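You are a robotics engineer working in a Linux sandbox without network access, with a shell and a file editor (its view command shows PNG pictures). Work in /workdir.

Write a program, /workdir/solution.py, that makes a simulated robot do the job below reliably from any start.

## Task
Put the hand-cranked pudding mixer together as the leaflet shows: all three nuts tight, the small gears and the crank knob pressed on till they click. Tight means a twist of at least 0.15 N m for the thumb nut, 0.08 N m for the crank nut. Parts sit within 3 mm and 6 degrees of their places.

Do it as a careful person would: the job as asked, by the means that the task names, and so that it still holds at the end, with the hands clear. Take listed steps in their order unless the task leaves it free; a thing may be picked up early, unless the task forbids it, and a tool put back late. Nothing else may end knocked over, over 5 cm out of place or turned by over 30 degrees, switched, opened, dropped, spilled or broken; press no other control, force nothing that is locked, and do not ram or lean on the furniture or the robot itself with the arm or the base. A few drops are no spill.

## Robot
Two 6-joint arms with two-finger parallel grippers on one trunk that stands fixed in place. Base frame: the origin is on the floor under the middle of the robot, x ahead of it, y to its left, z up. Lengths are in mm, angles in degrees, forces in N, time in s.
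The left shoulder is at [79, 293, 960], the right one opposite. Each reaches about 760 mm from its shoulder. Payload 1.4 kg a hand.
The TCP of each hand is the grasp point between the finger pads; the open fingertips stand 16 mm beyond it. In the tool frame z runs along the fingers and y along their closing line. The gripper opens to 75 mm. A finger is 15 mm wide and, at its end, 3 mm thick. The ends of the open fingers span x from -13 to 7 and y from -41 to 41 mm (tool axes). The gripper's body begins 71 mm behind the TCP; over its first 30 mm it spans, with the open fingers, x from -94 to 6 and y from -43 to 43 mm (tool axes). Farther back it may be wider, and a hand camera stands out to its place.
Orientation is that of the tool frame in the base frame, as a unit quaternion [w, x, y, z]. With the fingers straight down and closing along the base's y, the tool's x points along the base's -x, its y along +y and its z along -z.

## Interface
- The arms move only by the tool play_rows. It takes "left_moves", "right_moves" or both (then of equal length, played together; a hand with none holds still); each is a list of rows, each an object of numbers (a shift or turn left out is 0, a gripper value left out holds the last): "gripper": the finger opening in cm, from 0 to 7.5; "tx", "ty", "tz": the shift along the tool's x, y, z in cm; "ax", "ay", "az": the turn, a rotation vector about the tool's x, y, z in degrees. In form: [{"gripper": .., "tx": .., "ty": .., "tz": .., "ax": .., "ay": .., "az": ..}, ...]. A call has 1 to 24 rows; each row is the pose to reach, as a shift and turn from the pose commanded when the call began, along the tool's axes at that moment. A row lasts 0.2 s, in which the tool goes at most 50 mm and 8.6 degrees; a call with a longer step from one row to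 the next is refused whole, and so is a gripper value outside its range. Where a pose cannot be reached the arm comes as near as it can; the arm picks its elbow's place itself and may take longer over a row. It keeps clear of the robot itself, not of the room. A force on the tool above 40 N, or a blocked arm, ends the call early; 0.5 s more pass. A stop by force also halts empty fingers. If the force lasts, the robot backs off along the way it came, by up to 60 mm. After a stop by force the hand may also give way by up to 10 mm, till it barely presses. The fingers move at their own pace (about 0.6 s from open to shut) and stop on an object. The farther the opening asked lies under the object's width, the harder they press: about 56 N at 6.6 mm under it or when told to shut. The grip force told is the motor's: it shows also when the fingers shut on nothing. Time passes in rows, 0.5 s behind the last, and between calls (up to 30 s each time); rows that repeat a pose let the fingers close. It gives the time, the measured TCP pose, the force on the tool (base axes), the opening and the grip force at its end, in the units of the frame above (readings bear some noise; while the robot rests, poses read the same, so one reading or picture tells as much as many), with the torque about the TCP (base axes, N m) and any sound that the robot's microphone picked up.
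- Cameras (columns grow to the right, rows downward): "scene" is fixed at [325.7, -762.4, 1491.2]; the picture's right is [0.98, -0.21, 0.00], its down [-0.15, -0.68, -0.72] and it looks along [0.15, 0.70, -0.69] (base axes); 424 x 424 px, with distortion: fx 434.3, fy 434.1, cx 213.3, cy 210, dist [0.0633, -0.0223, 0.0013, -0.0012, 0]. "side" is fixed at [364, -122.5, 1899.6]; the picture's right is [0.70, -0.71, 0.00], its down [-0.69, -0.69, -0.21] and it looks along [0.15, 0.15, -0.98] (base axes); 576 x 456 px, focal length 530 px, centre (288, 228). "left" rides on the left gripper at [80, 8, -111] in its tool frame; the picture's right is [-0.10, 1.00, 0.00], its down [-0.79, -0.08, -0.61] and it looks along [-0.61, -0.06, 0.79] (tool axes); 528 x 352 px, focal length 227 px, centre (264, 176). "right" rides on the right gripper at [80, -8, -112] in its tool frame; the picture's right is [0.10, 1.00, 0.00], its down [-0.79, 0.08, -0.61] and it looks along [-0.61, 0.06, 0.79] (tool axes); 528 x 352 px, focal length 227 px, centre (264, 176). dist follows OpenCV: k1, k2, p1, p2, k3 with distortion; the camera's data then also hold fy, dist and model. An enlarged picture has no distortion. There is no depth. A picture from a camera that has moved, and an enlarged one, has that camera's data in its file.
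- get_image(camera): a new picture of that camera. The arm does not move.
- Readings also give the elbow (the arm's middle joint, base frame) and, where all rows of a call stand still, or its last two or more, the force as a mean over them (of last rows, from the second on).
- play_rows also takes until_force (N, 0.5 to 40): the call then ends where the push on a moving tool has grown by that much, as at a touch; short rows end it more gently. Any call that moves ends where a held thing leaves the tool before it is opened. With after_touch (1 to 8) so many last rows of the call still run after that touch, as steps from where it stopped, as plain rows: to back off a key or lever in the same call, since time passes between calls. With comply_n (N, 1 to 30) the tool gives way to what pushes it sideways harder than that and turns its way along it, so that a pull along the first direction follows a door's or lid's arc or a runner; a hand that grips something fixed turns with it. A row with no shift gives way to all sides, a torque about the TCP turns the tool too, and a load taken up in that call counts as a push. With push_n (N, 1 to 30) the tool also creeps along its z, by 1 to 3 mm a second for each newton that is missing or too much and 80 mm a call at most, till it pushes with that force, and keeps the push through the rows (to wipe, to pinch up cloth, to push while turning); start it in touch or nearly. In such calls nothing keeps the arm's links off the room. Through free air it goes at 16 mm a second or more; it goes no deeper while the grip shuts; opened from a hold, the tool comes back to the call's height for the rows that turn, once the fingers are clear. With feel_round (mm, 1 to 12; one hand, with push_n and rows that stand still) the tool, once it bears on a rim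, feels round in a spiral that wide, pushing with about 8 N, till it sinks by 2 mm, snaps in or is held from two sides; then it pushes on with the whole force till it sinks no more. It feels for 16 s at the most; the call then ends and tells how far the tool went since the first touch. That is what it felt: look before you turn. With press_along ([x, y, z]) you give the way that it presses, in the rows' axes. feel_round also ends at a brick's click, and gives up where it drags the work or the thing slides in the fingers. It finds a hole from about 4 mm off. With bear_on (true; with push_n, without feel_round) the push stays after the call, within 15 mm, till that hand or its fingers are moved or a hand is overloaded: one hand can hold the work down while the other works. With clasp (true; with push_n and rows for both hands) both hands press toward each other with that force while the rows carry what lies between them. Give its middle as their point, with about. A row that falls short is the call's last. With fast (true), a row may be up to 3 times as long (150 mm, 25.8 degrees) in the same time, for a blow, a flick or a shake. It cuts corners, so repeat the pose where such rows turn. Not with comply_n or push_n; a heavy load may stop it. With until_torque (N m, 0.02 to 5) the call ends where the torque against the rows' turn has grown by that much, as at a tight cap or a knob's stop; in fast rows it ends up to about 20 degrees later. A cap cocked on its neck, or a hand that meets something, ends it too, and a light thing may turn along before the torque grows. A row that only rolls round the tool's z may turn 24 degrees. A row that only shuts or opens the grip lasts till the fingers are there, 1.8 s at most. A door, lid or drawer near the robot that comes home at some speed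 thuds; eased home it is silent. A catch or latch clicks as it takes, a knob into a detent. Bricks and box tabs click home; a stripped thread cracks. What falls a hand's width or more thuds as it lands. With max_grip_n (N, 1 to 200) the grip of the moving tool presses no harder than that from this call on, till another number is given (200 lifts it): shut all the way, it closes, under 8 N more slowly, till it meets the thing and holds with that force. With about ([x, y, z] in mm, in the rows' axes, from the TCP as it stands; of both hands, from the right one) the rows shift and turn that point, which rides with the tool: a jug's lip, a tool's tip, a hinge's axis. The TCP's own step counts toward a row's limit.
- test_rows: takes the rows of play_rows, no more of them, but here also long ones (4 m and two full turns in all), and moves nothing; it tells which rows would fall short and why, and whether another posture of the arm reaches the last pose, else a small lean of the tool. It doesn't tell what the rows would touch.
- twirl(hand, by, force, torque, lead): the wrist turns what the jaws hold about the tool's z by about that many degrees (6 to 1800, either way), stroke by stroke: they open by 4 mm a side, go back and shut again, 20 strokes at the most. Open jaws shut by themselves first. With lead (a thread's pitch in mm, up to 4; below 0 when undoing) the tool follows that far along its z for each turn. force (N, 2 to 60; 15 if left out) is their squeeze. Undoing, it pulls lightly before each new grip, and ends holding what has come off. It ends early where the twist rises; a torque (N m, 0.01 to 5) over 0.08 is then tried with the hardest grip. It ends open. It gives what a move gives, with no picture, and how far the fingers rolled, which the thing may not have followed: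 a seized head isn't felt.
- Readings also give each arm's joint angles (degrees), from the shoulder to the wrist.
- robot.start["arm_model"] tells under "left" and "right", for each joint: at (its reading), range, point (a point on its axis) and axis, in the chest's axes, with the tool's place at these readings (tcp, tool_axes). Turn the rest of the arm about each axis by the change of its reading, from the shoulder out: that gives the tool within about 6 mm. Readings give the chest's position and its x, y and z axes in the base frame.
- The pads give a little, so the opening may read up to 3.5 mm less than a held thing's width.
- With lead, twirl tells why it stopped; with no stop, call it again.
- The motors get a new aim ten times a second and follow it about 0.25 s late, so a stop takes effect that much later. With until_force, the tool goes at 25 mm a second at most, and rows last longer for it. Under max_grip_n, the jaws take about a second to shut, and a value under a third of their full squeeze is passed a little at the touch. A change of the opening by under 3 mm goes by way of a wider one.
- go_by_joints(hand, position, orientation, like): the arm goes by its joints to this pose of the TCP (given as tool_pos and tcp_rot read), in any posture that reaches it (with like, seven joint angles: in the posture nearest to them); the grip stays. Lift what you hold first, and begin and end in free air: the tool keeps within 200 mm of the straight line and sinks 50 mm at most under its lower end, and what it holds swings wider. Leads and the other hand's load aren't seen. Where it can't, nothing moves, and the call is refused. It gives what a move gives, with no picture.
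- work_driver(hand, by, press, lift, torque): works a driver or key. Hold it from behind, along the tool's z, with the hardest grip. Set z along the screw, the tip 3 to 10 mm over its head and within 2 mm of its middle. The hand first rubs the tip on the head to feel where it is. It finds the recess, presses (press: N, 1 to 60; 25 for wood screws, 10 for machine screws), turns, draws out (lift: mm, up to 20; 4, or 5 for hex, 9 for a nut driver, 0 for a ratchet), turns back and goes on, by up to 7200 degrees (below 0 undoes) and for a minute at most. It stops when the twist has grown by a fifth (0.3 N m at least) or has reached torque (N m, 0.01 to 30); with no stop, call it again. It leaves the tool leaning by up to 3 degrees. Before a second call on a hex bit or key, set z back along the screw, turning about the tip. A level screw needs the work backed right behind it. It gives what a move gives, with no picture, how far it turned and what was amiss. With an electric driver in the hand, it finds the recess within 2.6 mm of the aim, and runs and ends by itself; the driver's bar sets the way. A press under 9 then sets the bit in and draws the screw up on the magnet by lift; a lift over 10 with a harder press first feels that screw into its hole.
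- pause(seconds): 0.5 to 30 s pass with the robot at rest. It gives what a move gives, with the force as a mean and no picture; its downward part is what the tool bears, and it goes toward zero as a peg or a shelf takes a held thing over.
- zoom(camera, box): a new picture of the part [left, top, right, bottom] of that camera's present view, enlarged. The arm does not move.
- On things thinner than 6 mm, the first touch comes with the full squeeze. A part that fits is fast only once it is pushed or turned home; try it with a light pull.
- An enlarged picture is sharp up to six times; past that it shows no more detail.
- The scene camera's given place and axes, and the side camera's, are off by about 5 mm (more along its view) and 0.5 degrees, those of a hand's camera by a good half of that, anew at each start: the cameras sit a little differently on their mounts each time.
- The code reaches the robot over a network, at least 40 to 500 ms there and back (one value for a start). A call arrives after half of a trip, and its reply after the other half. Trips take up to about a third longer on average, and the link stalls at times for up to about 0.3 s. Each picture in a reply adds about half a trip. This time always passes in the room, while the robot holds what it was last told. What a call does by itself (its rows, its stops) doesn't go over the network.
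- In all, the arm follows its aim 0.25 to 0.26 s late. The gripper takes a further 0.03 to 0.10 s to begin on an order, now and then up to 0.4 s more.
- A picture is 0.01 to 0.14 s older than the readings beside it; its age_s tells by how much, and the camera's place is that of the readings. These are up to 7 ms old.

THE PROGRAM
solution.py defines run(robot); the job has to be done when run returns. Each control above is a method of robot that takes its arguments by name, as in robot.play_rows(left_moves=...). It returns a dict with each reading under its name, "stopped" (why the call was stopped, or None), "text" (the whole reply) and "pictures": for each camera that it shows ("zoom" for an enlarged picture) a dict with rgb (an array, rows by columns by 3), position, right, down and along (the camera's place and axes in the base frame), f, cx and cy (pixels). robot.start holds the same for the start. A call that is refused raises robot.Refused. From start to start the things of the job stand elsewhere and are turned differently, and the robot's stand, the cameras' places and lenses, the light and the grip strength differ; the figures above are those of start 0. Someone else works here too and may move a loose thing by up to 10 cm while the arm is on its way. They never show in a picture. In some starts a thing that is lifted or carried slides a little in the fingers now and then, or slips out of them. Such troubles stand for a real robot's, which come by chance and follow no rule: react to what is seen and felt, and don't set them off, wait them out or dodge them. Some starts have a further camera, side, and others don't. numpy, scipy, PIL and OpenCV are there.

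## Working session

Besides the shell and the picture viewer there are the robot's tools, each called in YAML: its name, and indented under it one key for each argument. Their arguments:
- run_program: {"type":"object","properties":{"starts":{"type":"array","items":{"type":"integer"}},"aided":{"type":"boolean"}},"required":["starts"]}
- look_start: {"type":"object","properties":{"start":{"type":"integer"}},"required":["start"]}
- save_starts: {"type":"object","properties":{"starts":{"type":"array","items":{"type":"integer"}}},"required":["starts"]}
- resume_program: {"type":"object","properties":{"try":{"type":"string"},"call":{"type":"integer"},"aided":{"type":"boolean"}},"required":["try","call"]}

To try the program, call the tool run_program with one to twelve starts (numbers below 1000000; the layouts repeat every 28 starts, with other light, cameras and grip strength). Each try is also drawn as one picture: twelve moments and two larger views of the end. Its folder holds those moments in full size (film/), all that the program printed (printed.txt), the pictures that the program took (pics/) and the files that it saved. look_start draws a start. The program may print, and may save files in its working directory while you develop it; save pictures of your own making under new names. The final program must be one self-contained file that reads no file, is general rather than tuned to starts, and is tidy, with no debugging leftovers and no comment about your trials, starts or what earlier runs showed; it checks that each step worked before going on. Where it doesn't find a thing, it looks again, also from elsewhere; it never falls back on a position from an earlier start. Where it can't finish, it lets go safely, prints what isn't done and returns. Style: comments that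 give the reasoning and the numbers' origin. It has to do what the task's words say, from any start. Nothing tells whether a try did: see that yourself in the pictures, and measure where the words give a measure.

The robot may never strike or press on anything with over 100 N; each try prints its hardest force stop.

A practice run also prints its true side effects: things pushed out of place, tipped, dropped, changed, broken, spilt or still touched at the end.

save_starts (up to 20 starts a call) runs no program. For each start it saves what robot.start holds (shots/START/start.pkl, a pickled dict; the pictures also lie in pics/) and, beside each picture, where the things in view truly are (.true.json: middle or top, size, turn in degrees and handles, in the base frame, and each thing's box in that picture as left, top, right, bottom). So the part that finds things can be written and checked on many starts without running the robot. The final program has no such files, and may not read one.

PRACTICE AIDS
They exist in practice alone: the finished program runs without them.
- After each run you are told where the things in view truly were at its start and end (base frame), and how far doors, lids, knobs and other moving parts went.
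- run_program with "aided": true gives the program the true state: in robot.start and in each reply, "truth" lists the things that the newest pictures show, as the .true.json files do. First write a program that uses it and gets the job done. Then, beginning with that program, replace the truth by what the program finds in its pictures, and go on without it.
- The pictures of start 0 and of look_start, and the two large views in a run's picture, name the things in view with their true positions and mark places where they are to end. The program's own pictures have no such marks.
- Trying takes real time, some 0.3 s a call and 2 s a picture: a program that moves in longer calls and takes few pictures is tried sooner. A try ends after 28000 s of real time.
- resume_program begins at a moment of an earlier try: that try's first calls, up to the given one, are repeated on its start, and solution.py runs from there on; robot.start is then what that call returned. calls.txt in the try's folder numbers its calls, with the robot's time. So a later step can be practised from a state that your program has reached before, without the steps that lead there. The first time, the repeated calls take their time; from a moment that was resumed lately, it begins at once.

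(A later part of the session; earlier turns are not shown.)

run_program:
  starts: [81,97,98,99,100,101,102,103,104,105,106,107]

```text
start 81: the program ran to its end; ended at 1551 s after 1005 calls; force stops 0; side effects: none; picture: runs/057_start81/film.png
truly, at the start (base frame, mm): mixer bowl middle [605.0, 8.0, 776.0], turned -93.0 degrees; wire beater middle [323.0, -191.0, 772.0], turned -90.0 degrees; wire beater middle [338.0, -255.0, 772.0], turned -178.0 degrees; gear bridge middle [402.0, 341.0, 751.0], turned -101.0 degrees; large gear middle [616.0, -255.0, 741.0], turned -111.0 degrees; gear cover middle [467.0, -304.0, 735.0], turned -175.0 degrees; crank arm middle [553.0, -390.0, 735.0], turned 163.0 degrees; splash lid middle [504.0, 354.0, 738.0], turned -101.0 degrees; splash lid middle [600.0, 335.0, 738.0], turned -101.0 degrees; small gear middle [354.0, -5.0, 728.0], turned 138.0 degrees; small gear middle [415.0, 58.0, 728.0], turned 99.0 degrees; thumb nut middle [377.0, -475.0, 727.0], turned 122.0 degrees; thumb nut middle [381.0, -102.0, 727.0], turned 70.0 degrees; crank nut middle [454.0, 102.0, 726.0], turned 94.0 degrees; crank knob middle [438.0, -79.0, 738.0], turned -82.0 degrees; grey gear tray middle [498.0, -296.0, 732.0], turned -90.0 degrees
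truly, at the end (base frame, mm): mixer bowl middle [419.0, 68.0, 776.0], turned -114.0 degrees; wire beater middle [405.0, 35.0, 779.0], turned -84.0 degrees; wire beater middle [434.0, 100.0, 779.0], turned -174.0 degrees; gear bridge middle [419.0, 67.0, 837.0], turned -114.0 degrees; large gear middle [419.0, 67.0, 835.0], turned -54.0 degrees; gear cover middle [420.0, 67.0, 829.0], turned -113.0 degrees; crank arm middle [409.0, 45.0, 853.0], turned -115.0 degrees; splash lid middle [479.0, 42.0, 818.0], turned -113.0 degrees; splash lid middle [362.0, 93.0, 818.0], turned 66.0 degrees; small gear middle [434.0, 100.0, 827.0], turned 171.0 degrees; small gear middle [405.0, 35.0, 827.0], turned 96.0 degrees; thumb nut middle [374.0, -34.0, 825.0], turned 167.0 degrees; thumb nut middle [464.0, 169.0, 825.0], turned 152.0 degrees; crank nut middle [419.0, 67.0, 860.0], turned 74.0 degrees; crank knob middle [398.0, 21.0, 868.0], turned 115.0 degrees; grey lid tray middle [506.0, 321.0, 726.0], turned -101.0 degrees
The mixer is put together.

start 97: the program ran to its end; ended at 1767 s after 1155 calls; force stops 0; side effects: none; picture: runs/057_start97/film.png
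truly, at the start (base frame, mm): mixer bowl middle [580.0, 7.0, 776.0], turned -94.0 degrees; wire beater middle [624.0, -183.0, 776.0], turned 81.0 degrees; wire beater middle [625.0, -373.0, 776.0], turned 39.0 degrees; gear bridge middle [409.0, 324.0, 751.0], turned -88.0 degrees; large gear middle [407.0, -18.0, 737.0], turned -76.0 degrees; gear cover middle [498.0, -251.0, 735.0], turned -90.0 degrees; crank arm middle [363.0, -454.0, 731.0], turned -5.0 degrees; splash lid middle [505.0, 360.0, 738.0], turned -88.0 degrees; splash lid middle [603.0, 364.0, 738.0], turned -88.0 degrees; small gear middle [366.0, -89.0, 728.0], turned -119.0 degrees; small gear middle [413.0, -177.0, 732.0], turned -2.0 degrees; thumb nut middle [482.0, -355.0, 731.0], turned -95.0 degrees; thumb nut middle [314.0, -382.0, 727.0], turned -32.0 degrees; crank nut middle [318.0, 175.0, 726.0], turned 91.0 degrees; crank knob middle [400.0, 125.0, 738.0], turned 155.0 degrees; grey gear tray middle [498.0, -296.0, 732.0], turned -90.0 degrees
truly, at the end (base frame, mm): mixer bowl middle [417.0, 52.0, 776.0], turned -111.0 degrees; wire beater middle [430.0, 85.0, 779.0], turned 114.0 degrees; wire beater middle [404.0, 18.0, 779.0], turned 87.0 degrees; gear bridge middle [416.0, 51.0, 837.0], turned -111.0 degrees; large gear middle [416.0, 51.0, 835.0], turned -113.0 degrees; gear cover middle [416.0, 51.0, 829.0], turned 69.0 degrees; crank arm middle [425.0, 73.0, 854.0], turned 68.0 degrees; splash lid middle [359.0, 74.0, 818.0], turned 69.0 degrees; splash lid middle [477.0, 27.0, 818.0], turned -113.0 degrees; small gear middle [430.0, 85.0, 827.0], turned -112.0 degrees; small gear middle [404.0, 18.0, 827.0], turned -33.0 degrees; thumb nut middle [457.0, 155.0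, 825.0], turned -51.0 degrees; thumb nut middle [378.0, -52.0, 825.0], turned 54.0 degrees; crank nut middle [416.0, 51.0, 860.0], turned 84.0 degrees; crank knob middle [435.0, 98.0, 868.0], turned -92.0 degrees; grey lid tray middle [514.0, 328.0, 726.0], turned -88.0 degrees
Trying again: the right arm was stopped on its way: stopped in row 7 (right hand): the held thing left the tool; the commanded pose is now the measured one.
The mixer is put together.

start 98: the program ran to its end; ended at 1682 s after 1071 calls; force stops 0; side effects: none; picture: runs/057_start98/film.png
truly, at the start (base frame, mm): mixer bowl middle [609.0, 151.0, 776.0], turned -91.0 degrees; wire beater middle [576.0, -20.0, 776.0], turned -171.0 degrees; wire beater middle [640.0, -219.0, 776.0], turned 7.0 degrees; gear bridge middle [421.0, 443.0, 751.0], turned -89.0 degrees; large gear middle [416.0, -43.0, 741.0], turned -132.0 degrees; gear cover middle [498.0, -101.0, 735.0], turned -90.0 degrees; crank arm middle [386.0, -239.0, 735.0], turned -44.0 degrees; splash lid middle [442.0, 190.0, 734.0], turned -89.0 degrees; splash lid middle [616.0, 478.0, 738.0], turned -89.0 degrees; small gear middle [342.0, 95.0, 728.0], turned -167.0 degrees; small gear middle [447.0, -363.0, 728.0], turned -178.0 degrees; thumb nut middle [530.0, -371.0, 727.0], turned -89.0 degrees; thumb nut middle [562.0, -207.0, 731.0], turned -165.0 degrees; crank nut middle [364.0, 188.0, 726.0], turned 83.0 degrees; crank knob middle [458.0, 43.0, 738.0], turned -20.0 degrees; grey lid tray middle [526.0, 445.0, 726.0], turned -89.0 degrees
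truly, at the end (base frame, mm): mixer bowl middle [424.0, 116.0, 776.0], turned -117.0 degrees; wire beater middle [440.0, 149.0, 779.0], turned -177.0 degrees; wire beater middle [408.0, 84.0, 779.0], turned 33.0 degrees; gear bridge middle [423.0, 117.0, 837.0], turned -116.0 degrees; large gear middle [423.0, 116.0, 835.0], turned 3.0 degrees; gear cover middle [422.0, 116.0, 829.0], turned -116.0 degrees; crank arm middle [433.0, 138.0, 854.0], turned 64.0 degrees; splash lid middle [367.0, 146.0, 818.0], turned 63.0 degrees; splash lid middle [481.0, 85.0, 818.0], turned -119.0 degrees; small gear middle [440.0, 149.0, 827.0], turned -132.0 degrees; small gear middle [408.0, 84.0, 827.0], turned -116.0 degrees; thumb nut middle [374.0, 17.0, 825.0], turned -28.0 degrees; thumb nut middle [473.0, 216.0, 825.0], turned -136.0 degrees; crank nut middle [423.0, 117.0, 860.0], turned 84.0 degrees; crank knob middle [445.0, 162.0, 868.0], turned 41.0 degrees; grey lid tray middle [526.0, 445.0, 726.0], turned -89.0 degrees
The mixer is put together.

start 99: the program ran to its end; ended at 1977 s after 1068 calls; force stops 0; side effects: none; picture: runs/057_start99/film.png
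truly, at the start (base frame, mm): mixer bowl middle [553.0, 47.0, 776.0], turned -89.0 degrees; wire beater middle [383.0, -345.0, 776.0], turned -42.0 degrees; wire beater middle [417.0, -270.0, 776.0], turned -123.0 degrees; gear bridge middle [328.0, 351.0, 751.0], turned -92.0 degrees; large gear middle [672.0, -269.0, 737.0], turned 113.0 degrees; gear cover middle [361.0, -53.0, 731.0], turned 7.0 degrees; crank arm middle [444.0, -170.0, 735.0], turned 47.0 degrees; splash lid middle [426.0, 380.0, 738.0], turned -92.0 degrees; splash lid middle [524.0, 376.0, 738.0], turned -92.0 degrees; small gear middle [276.0, -328.0, 728.0], turned 10.0 degrees; small gear middle [566.0, -412.0, 728.0], turned -37.0 degrees; thumb nut middle [251.0, -227.0, 727.0], turned -135.0 degrees; thumb nut middle [490.0, -410.0, 727.0], turned -158.0 degrees; crank nut middle [665.0, 358.0, 726.0], turned -19.0 degrees; crank knob middle [627.0, 304.0, 738.0], turned -101.0 degrees; grey lid tray middle [433.0, 348.0, 726.0], turned -92.0 degrees
truly, at the end (base frame, mm): mixer bowl middle [431.0, 44.0, 776.0], turned -92.0 degrees; wire beater middle [430.0, 8.0, 779.0], turned 13.0 degrees; wire beater middle [433.0, 80.0, 779.0], turned -77.0 degrees; gear bridge middle [431.0, 44.0, 837.0], turned -92.0 degrees; large gear middle [431.0, 44.0, 835.0], turned 148.0 degrees; gear cover middle [430.0, 44.0, 829.0], turned -92.0 degrees; crank arm middle [432.0, 68.0, 853.0], turned 89.0 degrees; splash lid middle [368.0, 46.0, 818.0], turned 87.0 degrees; splash lid middle [497.0, 42.0, 818.0], turned -92.0 degrees; small gear middle [433.0, 80.0, 827.0], turned 58.0 degrees; small gear middle [430.0, 8.0, 827.0], turned 88.0 degrees; thumb nut middle [435.0, 155.0, 825.0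], turned -56.0 degrees; thumb nut middle [427.0, -67.0, 825.0], turned -143.0 degrees; crank nut middle [431.0, 44.0, 860.0], turned -86.0 degrees; crank knob middle [432.0, 95.0, 868.0], turned -128.0 degrees; grey lid tray middle [433.0, 348.0, 726.0], turned -92.0 degrees
The mixer is put together.

start 100: the program ran to its end; ended at 1751 s after 1121 calls; force stops 0; side effects: none; picture: runs/057_start100/film.png
truly, at the start (base frame, mm): mixer bowl middle [584.0, 59.0, 776.0], turned -86.0 degrees; wire beater middle [660.0, -218.0, 772.0], turned -168.0 degrees; wire beater middle [633.0, -327.0, 776.0], turned 107.0 degrees; gear bridge middle [408.0, 351.0, 751.0], turned -86.0 degrees; large gear middle [426.0, 61.0, 737.0], turned -96.0 degrees; gear cover middle [517.0, -225.0, 735.0], turned -57.0 degrees; crank arm middle [613.0, -457.0, 731.0], turned -93.0 degrees; splash lid middle [502.0, 390.0, 738.0], turned -86.0 degrees; splash lid middle [600.0, 397.0, 738.0], turned -86.0 degrees; small gear middle [312.0, -181.0, 728.0], turned -59.0 degrees; small gear middle [393.0, -5.0, 728.0], turned 111.0 degrees; thumb nut middle [323.0, -280.0, 727.0], turned -2.0 degrees; thumb nut middle [375.0, -54.0, 727.0], turned 143.0 degrees; crank nut middle [319.0, 347.0, 726.0], turned -68.0 degrees; crank knob middle [351.0, 114.0, 738.0], turned 157.0 degrees; grey gear tray middle [498.0, -246.0, 732.0], turned -90.0 degrees
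truly, at the end (base frame, mm): mixer bowl middle [411.0, 56.0, 776.0], turned -89.0 degrees; wire beater middle [412.0, 20.0, 779.0], turned -134.0 degrees; wire beater middle [411.0, 92.0, 779.0], turned 151.0 degrees; gear bridge middle [412.0, 55.0, 837.0], turned -89.0 degrees; large gear middle [412.0, 55.0, 835.0], turned -148.0 degrees; gear cover middle [412.0, 55.0, 829.0], turned 91.0 degrees; crank arm middle [413.0, 31.0, 853.0], turned -88.0 degrees; splash lid middle [349.0, 54.0, 818.0], turned 91.0 degrees; splash lid middle [477.0, 56.0, 818.0], turned -89.0 degrees; small gear middle [411.0, 92.0, 827.0], turned -74.0 degrees; small gear middle [412.0, 20.0, 827.0], turned 76.0 degrees; thumb nut middle [413.0, -55.0, 825.0], turned 65.0 degrees; thumb nut middle [410.0, 167.0, 825.0], turned 104.0 degrees; crank nut middle [412.0, 55.0, 860.0], turned -34.0 degrees; crank knob middle [414.0, 4.0, 868.0], turned 103.0 degrees; grey lid tray middle [512.0, 358.0, 726.0], turned -86.0 degrees
Trying again: the crank knob is not where it was.
The mixer is put together.

start 101: the simulator could not run this start; take another

start 102: the program ran to its end; ended at 1661 s after 1051 calls; force stops 0; side effects: none; picture: runs/057_start102/film.png
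truly, at the start (base frame, mm): mixer bowl middle [598.0, 194.0, 776.0], turned -90.0 degrees; wire beater middle [568.0, -322.0, 772.0], turned 87.0 degrees; wire beater middle [447.0, -258.0, 772.0], turned 100.0 degrees; gear bridge middle [399.0, 537.0, 751.0], turned -101.0 degrees; large gear middle [468.0, -92.0, 741.0], turned -131.0 degrees; gear cover middle [354.0, 224.0, 731.0], turned 101.0 degrees; crank arm middle [392.0, 6.0, 735.0], turned 177.0 degrees; splash lid middle [500.0, 549.0, 738.0], turned -101.0 degrees; splash lid middle [596.0, 530.0, 738.0], turned -101.0 degrees; small gear middle [496.0, -32.0, 732.0], turned 86.0 degrees; small gear middle [715.0, -43.0, 728.0], turned 67.0 degrees; thumb nut middle [542.0, -193.0, 731.0], turned -63.0 degrees; thumb nut middle [381.0, -139.0, 731.0], turned -167.0 degrees; crank nut middle [443.0, 217.0, 726.0], turned 59.0 degrees; crank knob middle [456.0, 309.0, 738.0], turned 150.0 degrees; grey lid tray middle [502.0, 517.0, 726.0], turned -101.0 degrees
truly, at the end (base frame, mm): mixer bowl middle [437.0, 115.0, 776.0], turned -121.0 degrees; wire beater middle [418.0, 84.0, 779.0], turned 134.0 degrees; wire beater middle [455.0, 146.0, 779.0], turned 118.0 degrees; gear bridge middle [436.0, 116.0, 837.0], turned -121.0 degrees; large gear middle [437.0, 116.0, 835.0], turned -119.0 degrees; gear cover middle [436.0, 116.0, 829.0], turned -121.0 degrees; crank arm middle [449.0, 137.0, 853.0], turned 60.0 degrees; splash lid middle [492.0, 81.0, 818.0], turned -123.0 degrees; splash lid middle [383.0, 149.0, 818.0], turned 58.0 degrees; small gear middle [418.0, 84.0, 827.0], turned 104.0 degrees; small gear middle [455.0, 146.0, 827.0], turned -1.0 degrees; thumb nut middle [494.0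, 210.0, 825.0], turned -49.0 degrees; thumb nut middle [379.0, 20.0, 825.0], turned 139.0 degrees; crank nut middle [436.0, 116.0, 860.0], turned 90.0 degrees; crank knob middle [462.0, 160.0, 868.0], turned 28.0 degrees; grey lid tray middle [502.0, 517.0, 726.0], turned -101.0 degrees
The mixer is put together.

start 103: the program ran to its end; ended at 1473 s after 966 calls; force stops 0; side effects: none; picture: runs/057_start103/film.png
truly, at the start (base frame, mm): mixer bowl middle [595.0, 201.0, 776.0], turned -90.0 degrees; wire beater middle [577.0, -249.0, 772.0], turned -125.0 degrees; wire beater middle [439.0, -238.0, 772.0], turned 94.0 degrees; gear bridge middle [371.0, 497.0, 751.0], turned -92.0 degrees; large gear middle [364.0, 88.0, 737.0], turned -163.0 degrees; gear cover middle [498.0, -51.0, 735.0], turned -90.0 degrees; crank arm middle [407.0, -151.0, 735.0], turned -57.0 degrees; splash lid middle [470.0, 525.0, 738.0], turned -92.0 degrees; splash lid middle [586.0, 517.0, 738.0], turned 91.0 degrees; small gear middle [453.0, 295.0, 728.0], turned -8.0 degrees; small gear middle [467.0, 134.0, 728.0], turned 114.0 degrees; thumb nut middle [710.0, -109.0, 727.0], turned 25.0 degrees; thumb nut middle [316.0, -86.0, 727.0], turned -63.0 degrees; crank nut middle [513.0, 402.0, 730.0], turned 173.0 degrees; crank knob middle [369.0, 274.0, 738.0], turned -140.0 degrees; grey lid tray middle [476.0, 493.0, 726.0], turned -92.0 degrees
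truly, at the end (base frame, mm): mixer bowl middle [419.0, 131.0, 776.0], turned -111.0 degrees; wire beater middle [407.0, 97.0, 779.0], turned -81.0 degrees; wire beater middle [432.0, 164.0, 779.0], turned 113.0 degrees; gear bridge middle [420.0, 131.0, 837.0], turned -111.0 degrees; large gear middle [420.0, 130.0, 835.0], turned 128.0 degrees; gear cover middle [420.0, 130.0, 829.0], turned -111.0 degrees; crank arm middle [411.0, 108.0, 853.0], turned -110.0 degrees; splash lid middle [480.0, 107.0, 818.0], turned -111.0 degrees; splash lid middle [362.0, 153.0, 818.0], turned 69.0 degrees; small gear middle [432.0, 164.0, 827.0], turned -20.0 degrees; small gear middle [407.0, 97.0, 827.0], turned 144.0 degrees; thumb nut middle [380.0, 27.0, 825.0], turned 37.0 degrees; thumb nut middle [459.0, 235.0, 825.0], turned -77.0 degrees; crank nut middle [420.0, 131.0, 860.0], turned 139.0 degrees; crank knob middle [402.0, 82.0, 868.0], turned -178.0 degrees; grey lid tray middle [476.0, 493.0, 726.0], turned -92.0 degrees
The mixer is put together.

start 104: the program ran to its end; ended at 1785 s after 1094 calls; force stops 0; side effects: none; picture: runs/057_start104/film.png
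truly, at the start (base frame, mm): mixer bowl middle [551.0, 239.0, 776.0], turned -90.0 degrees; wire beater middle [301.0, 277.0, 772.0], turned -56.0 degrees; wire beater middle [538.0, -23.0, 776.0], turned -35.0 degrees; gear bridge middle [366.0, 554.0, 751.0], turned -88.0 degrees; large gear middle [425.0, -261.0, 737.0], turned 128.0 degrees; gear cover middle [408.0, -81.0, 735.0], turned -106.0 degrees; crank arm middle [566.0, -210.0, 731.0], turned -163.0 degrees; splash lid middle [462.0, 590.0, 738.0], turned -88.0 degrees; splash lid middle [560.0, 594.0, 738.0], turned -88.0 degrees; small gear middle [621.0, -38.0, 728.0], turned -69.0 degrees; small gear middle [387.0, -198.0, 728.0], turned 179.0 degrees; thumb nut middle [497.0, -215.0, 727.0], turned 10.0 degrees; thumb nut middle [265.0, -18.0, 727.0], turned -46.0 degrees; crank nut middle [280.0, 453.0, 726.0], turned -146.0 degrees; crank knob middle [412.0, 198.0, 738.0], turned -100.0 degrees
truly, at the end (base frame, mm): mixer bowl middle [429.0, 176.0, 776.0], turned -97.0 degrees; wire beater middle [425.0, 140.0, 779.0], turned -67.0 degrees; wire beater middle [434.0, 211.0, 779.0], turned -22.0 degrees; gear bridge middle [429.0, 176.0, 837.0], turned -97.0 degrees; large gear middle [429.0, 176.0, 835.0], turned 143.0 degrees; gear cover middle [429.0, 176.0, 829.0], turned -96.0 degrees; crank arm middle [427.0, 152.0, 853.0], turned -96.0 degrees; splash lid middle [494.0, 169.0, 818.0], turned -96.0 degrees; splash lid middle [367.0, 181.0, 818.0], turned 83.0 degrees; small gear middle [425.0, 140.0, 827.0], turned -7.0 degrees; small gear middle [434.0, 211.0, 827.0], turned -37.0 degrees; thumb nut middle [416.0, 65.0, 825.0], turned 76.0 degrees; thumb nut middle [442.0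, 286.0, 825.0], turned 138.0 degrees; crank nut middle [429.0, 176.0, 860.0], turned 121.0 degrees; crank knob middle [424.0, 125.0, 868.0], turned 74.0 degrees; grey lid tray middle [471.0, 563.0, 726.0], turned -88.0 degrees
The mixer is put together.

start 105: the program ran to its end; ended at 1770 s after 1076 calls; force stops 0; side effects: none; picture: runs/057_start105/film.png
truly, at the start (base frame, mm): mixer bowl middle [584.0, 40.0, 776.0], turned -90.0 degrees; wire beater middle [357.0, -211.0, 776.0], turned 42.0 degrees; wire beater middle [381.0, -140.0, 776.0], turned -167.0 degrees; gear bridge middle [398.0, 374.0, 751.0], turned -100.0 degrees; large gear middle [431.0, 55.0, 737.0], turned 62.0 degrees; gear cover middle [498.0, -201.0, 735.0], turned -90.0 degrees; crank arm middle [668.0, -283.0, 731.0], turned 109.0 degrees; splash lid middle [499.0, 389.0, 738.0], turned -100.0 degrees; splash lid middle [596.0, 373.0, 738.0], turned -100.0 degrees; small gear middle [425.0, -8.0, 728.0], turned 75.0 degrees; small gear middle [698.0, -202.0, 728.0], turned -84.0 degrees; thumb nut middle [597.0, -180.0, 731.0], turned 5.0 degrees; thumb nut middle [466.0, -451.0, 727.0], turned 53.0 degrees; crank nut middle [359.0, 132.0, 726.0], turned 15.0 degrees; crank knob middle [371.0, -49.0, 738.0], turned 7.0 degrees; grey gear tray middle [498.0, -246.0, 732.0], turned -90.0 degrees
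truly, at the end (base frame, mm): mixer bowl middle [413.0, 59.0, 776.0], turned -91.0 degrees; wire beater middle [414.0, 94.0, 779.0], turned 59.0 degrees; wire beater middle [412.0, 23.0, 779.0], turned -152.0 degrees; gear bridge middle [413.0, 58.0, 837.0], turned 89.0 degrees; large gear middle [413.0, 58.0, 835.0], turned -28.0 degrees; gear cover middle [413.0, 58.0, 829.0], turned -91.0 degrees; crank arm middle [412.0, 34.0, 854.0], turned -92.0 degrees; splash lid middle [350.0, 59.0, 818.0], turned 88.0 degrees; splash lid middle [476.0, 56.0, 818.0], turned -90.0 degrees; small gear middle [414.0, 94.0, 827.0], turned 134.0 degrees; small gear middle [412.0, 23.0, 827.0], turned -31.0 degrees; thumb nut middle [416.0, 170.0, 825.0], turned 38.0 degrees; thumb nut middle [410.0, -52.0, 825.0], turned 91.0 degrees; crank nut middle [413.0, 58.0, 860.0], turned 134.0 degrees; crank knob middle [411.0, 7.0, 868.0], turned -22.0 degrees; grey lid tray middle [502.0, 356.0, 726.0], turned -100.0 degrees
The mixer is put together.

start 106: the program ran to its end; ended at 2117 s after 1137 calls; force stops 0; side effects: none; picture: runs/057_start106/film.png
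truly, at the start (base frame, mm): mixer bowl middle [572.0, 66.0, 776.0], turned -96.0 degrees; wire beater middle [399.0, -195.0, 776.0], turned 67.0 degrees; wire beater middle [572.0, -405.0, 772.0], turned -169.0 degrees; gear bridge middle [389.0, 359.0, 751.0], turned -83.0 degrees; large gear middle [413.0, 8.0, 737.0], turned 29.0 degrees; gear cover middle [498.0, -201.0, 735.0], turned -90.0 degrees; crank arm middle [343.0, -99.0, 731.0], turned -151.0 degrees; splash lid middle [482.0, 403.0, 738.0], turned -83.0 degrees; splash lid middle [579.0, 416.0, 738.0], turned -83.0 degrees; small gear middle [404.0, 75.0, 728.0], turned -149.0 degrees; small gear middle [345.0, 23.0, 728.0], turned 118.0 degrees; thumb nut middle [617.0, -252.0, 731.0], turned -152.0 degrees; thumb nut middle [429.0, -79.0, 727.0], turned 144.0 degrees; crank nut middle [338.0, 107.0, 726.0], turned -155.0 degrees; crank knob middle [421.0, 144.0, 738.0], turned 17.0 degrees; grey gear tray middle [498.0, -246.0, 732.0], turned -90.0 degrees
truly, at the end (base frame, mm): mixer bowl middle [419.0, 82.0, 776.0], turned -94.0 degrees; wire beater middle [422.0, 118.0, 779.0], turned 102.0 degrees; wire beater middle [417.0, 46.0, 779.0], turned -109.0 degrees; gear bridge middle [419.0, 82.0, 837.0], turned -94.0 degrees; large gear middle [419.0, 81.0, 835.0], turned 24.0 degrees; gear cover middle [419.0, 82.0, 829.0], turned -94.0 degrees; crank arm middle [417.0, 57.0, 853.0], turned -94.0 degrees; splash lid middle [356.0, 87.0, 818.0], turned 86.0 degrees; splash lid middle [484.0, 76.0, 818.0], turned -94.0 degrees; small gear middle [417.0, 46.0, 827.0], turned -124.0 degrees; small gear middle [422.0, 118.0, 827.0], turned -139.0 degrees; thumb nut middle [412.0, -29.0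, 825.0], turned -125.0 degrees; thumb nut middle [427.0, 193.0, 825.0], turned 101.0 degrees; crank nut middle [419.0, 82.0, 860.0], turned 152.0 degrees; crank knob middle [415.0, 31.0, 868.0], turned 150.0 degrees; grey lid tray middle [494.0, 372.0, 726.0], turned -83.0 degrees
The mixer is put together.

start 107: the program ran to its end; ended at 1734 s after 1062 calls; force stops 0; side effects: none; picture: runs/057_start107/film.png
truly, at the start (base frame, mm): mixer bowl middle [547.0, 49.0, 776.0], turned -85.0 degrees; wire beater middle [534.0, -206.0, 776.0], turned 9.0 degrees; wire beater middle [568.0, -413.0, 772.0], turned 55.0 degrees; gear bridge middle [366.0, 385.0, 751.0], turned -97.0 degrees; large gear middle [556.0, -137.0, 741.0], turned 5.0 degrees; gear cover middle [431.0, -220.0, 735.0], turned -112.0 degrees; crank arm middle [420.0, -432.0, 731.0], turned 33.0 degrees; splash lid middle [322.0, 81.0, 734.0], turned -90.0 degrees; splash lid middle [563.0, 392.0, 738.0], turned -97.0 degrees; small gear middle [314.0, -168.0, 732.0], turned -53.0 degrees; small gear middle [272.0, -317.0, 728.0], turned 158.0 degrees; thumb nut middle [432.0, -345.0, 731.0], turned 23.0 degrees; thumb nut middle [327.0, -60.0, 727.0], turned -100.0 degrees; crank nut middle [398.0, 67.0, 726.0], turned -90.0 degrees; crank knob middle [592.0, 243.0, 742.0], turned -172.0 degrees; grey gear tray middle [448.0, -246.0, 732.0], turned -90.0 degrees
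truly, at the end (base frame, mm): mixer bowl middle [427.0, 48.0, 776.0], turned -95.0 degrees; wire beater middle [430.0, 84.0, 779.0], turned 40.0 degrees; wire beater middle [425.0, 13.0, 779.0], turned 100.0 degrees; gear bridge middle [428.0, 48.0, 837.0], turned -95.0 degrees; large gear middle [428.0, 48.0, 835.0], turned 26.0 degrees; gear cover middle [428.0, 48.0, 829.0], turned -94.0 degrees; crank arm middle [430.0, 72.0, 853.0], turned 86.0 degrees; splash lid middle [365.0, 52.0, 818.0], turned 86.0 degrees; splash lid middle [493.0, 44.0, 818.0], turned -94.0 degrees; small gear middle [430.0, 84.0, 827.0], turned 160.0 degrees; small gear middle [425.0, 13.0, 827.0], turned 11.0 degrees; thumb nut middle [419.0, -62.0, 825.0], turned 52.0 degrees; thumb nut middle [436.0, 159.0, 825.0], turned 24.0 degrees; crank nut middle [428.0, 48.0, 860.0], turned 48.0 degrees; crank knob middle [431.0, 98.0, 868.0], turned 154.0 degrees; grey lid tray middle [470.0, 372.0, 726.0], turned -97.0 degrees
The mixer is put together.
```

```bash
cd /workdir && md5sum solution.py runs/057_start107/solution.py
```

```text
1816401053deae9bdc4754d8b5c0d7ec  solution.py
1816401053deae9bdc4754d8b5c0d7ec  runs/057_start107/solution.py
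```

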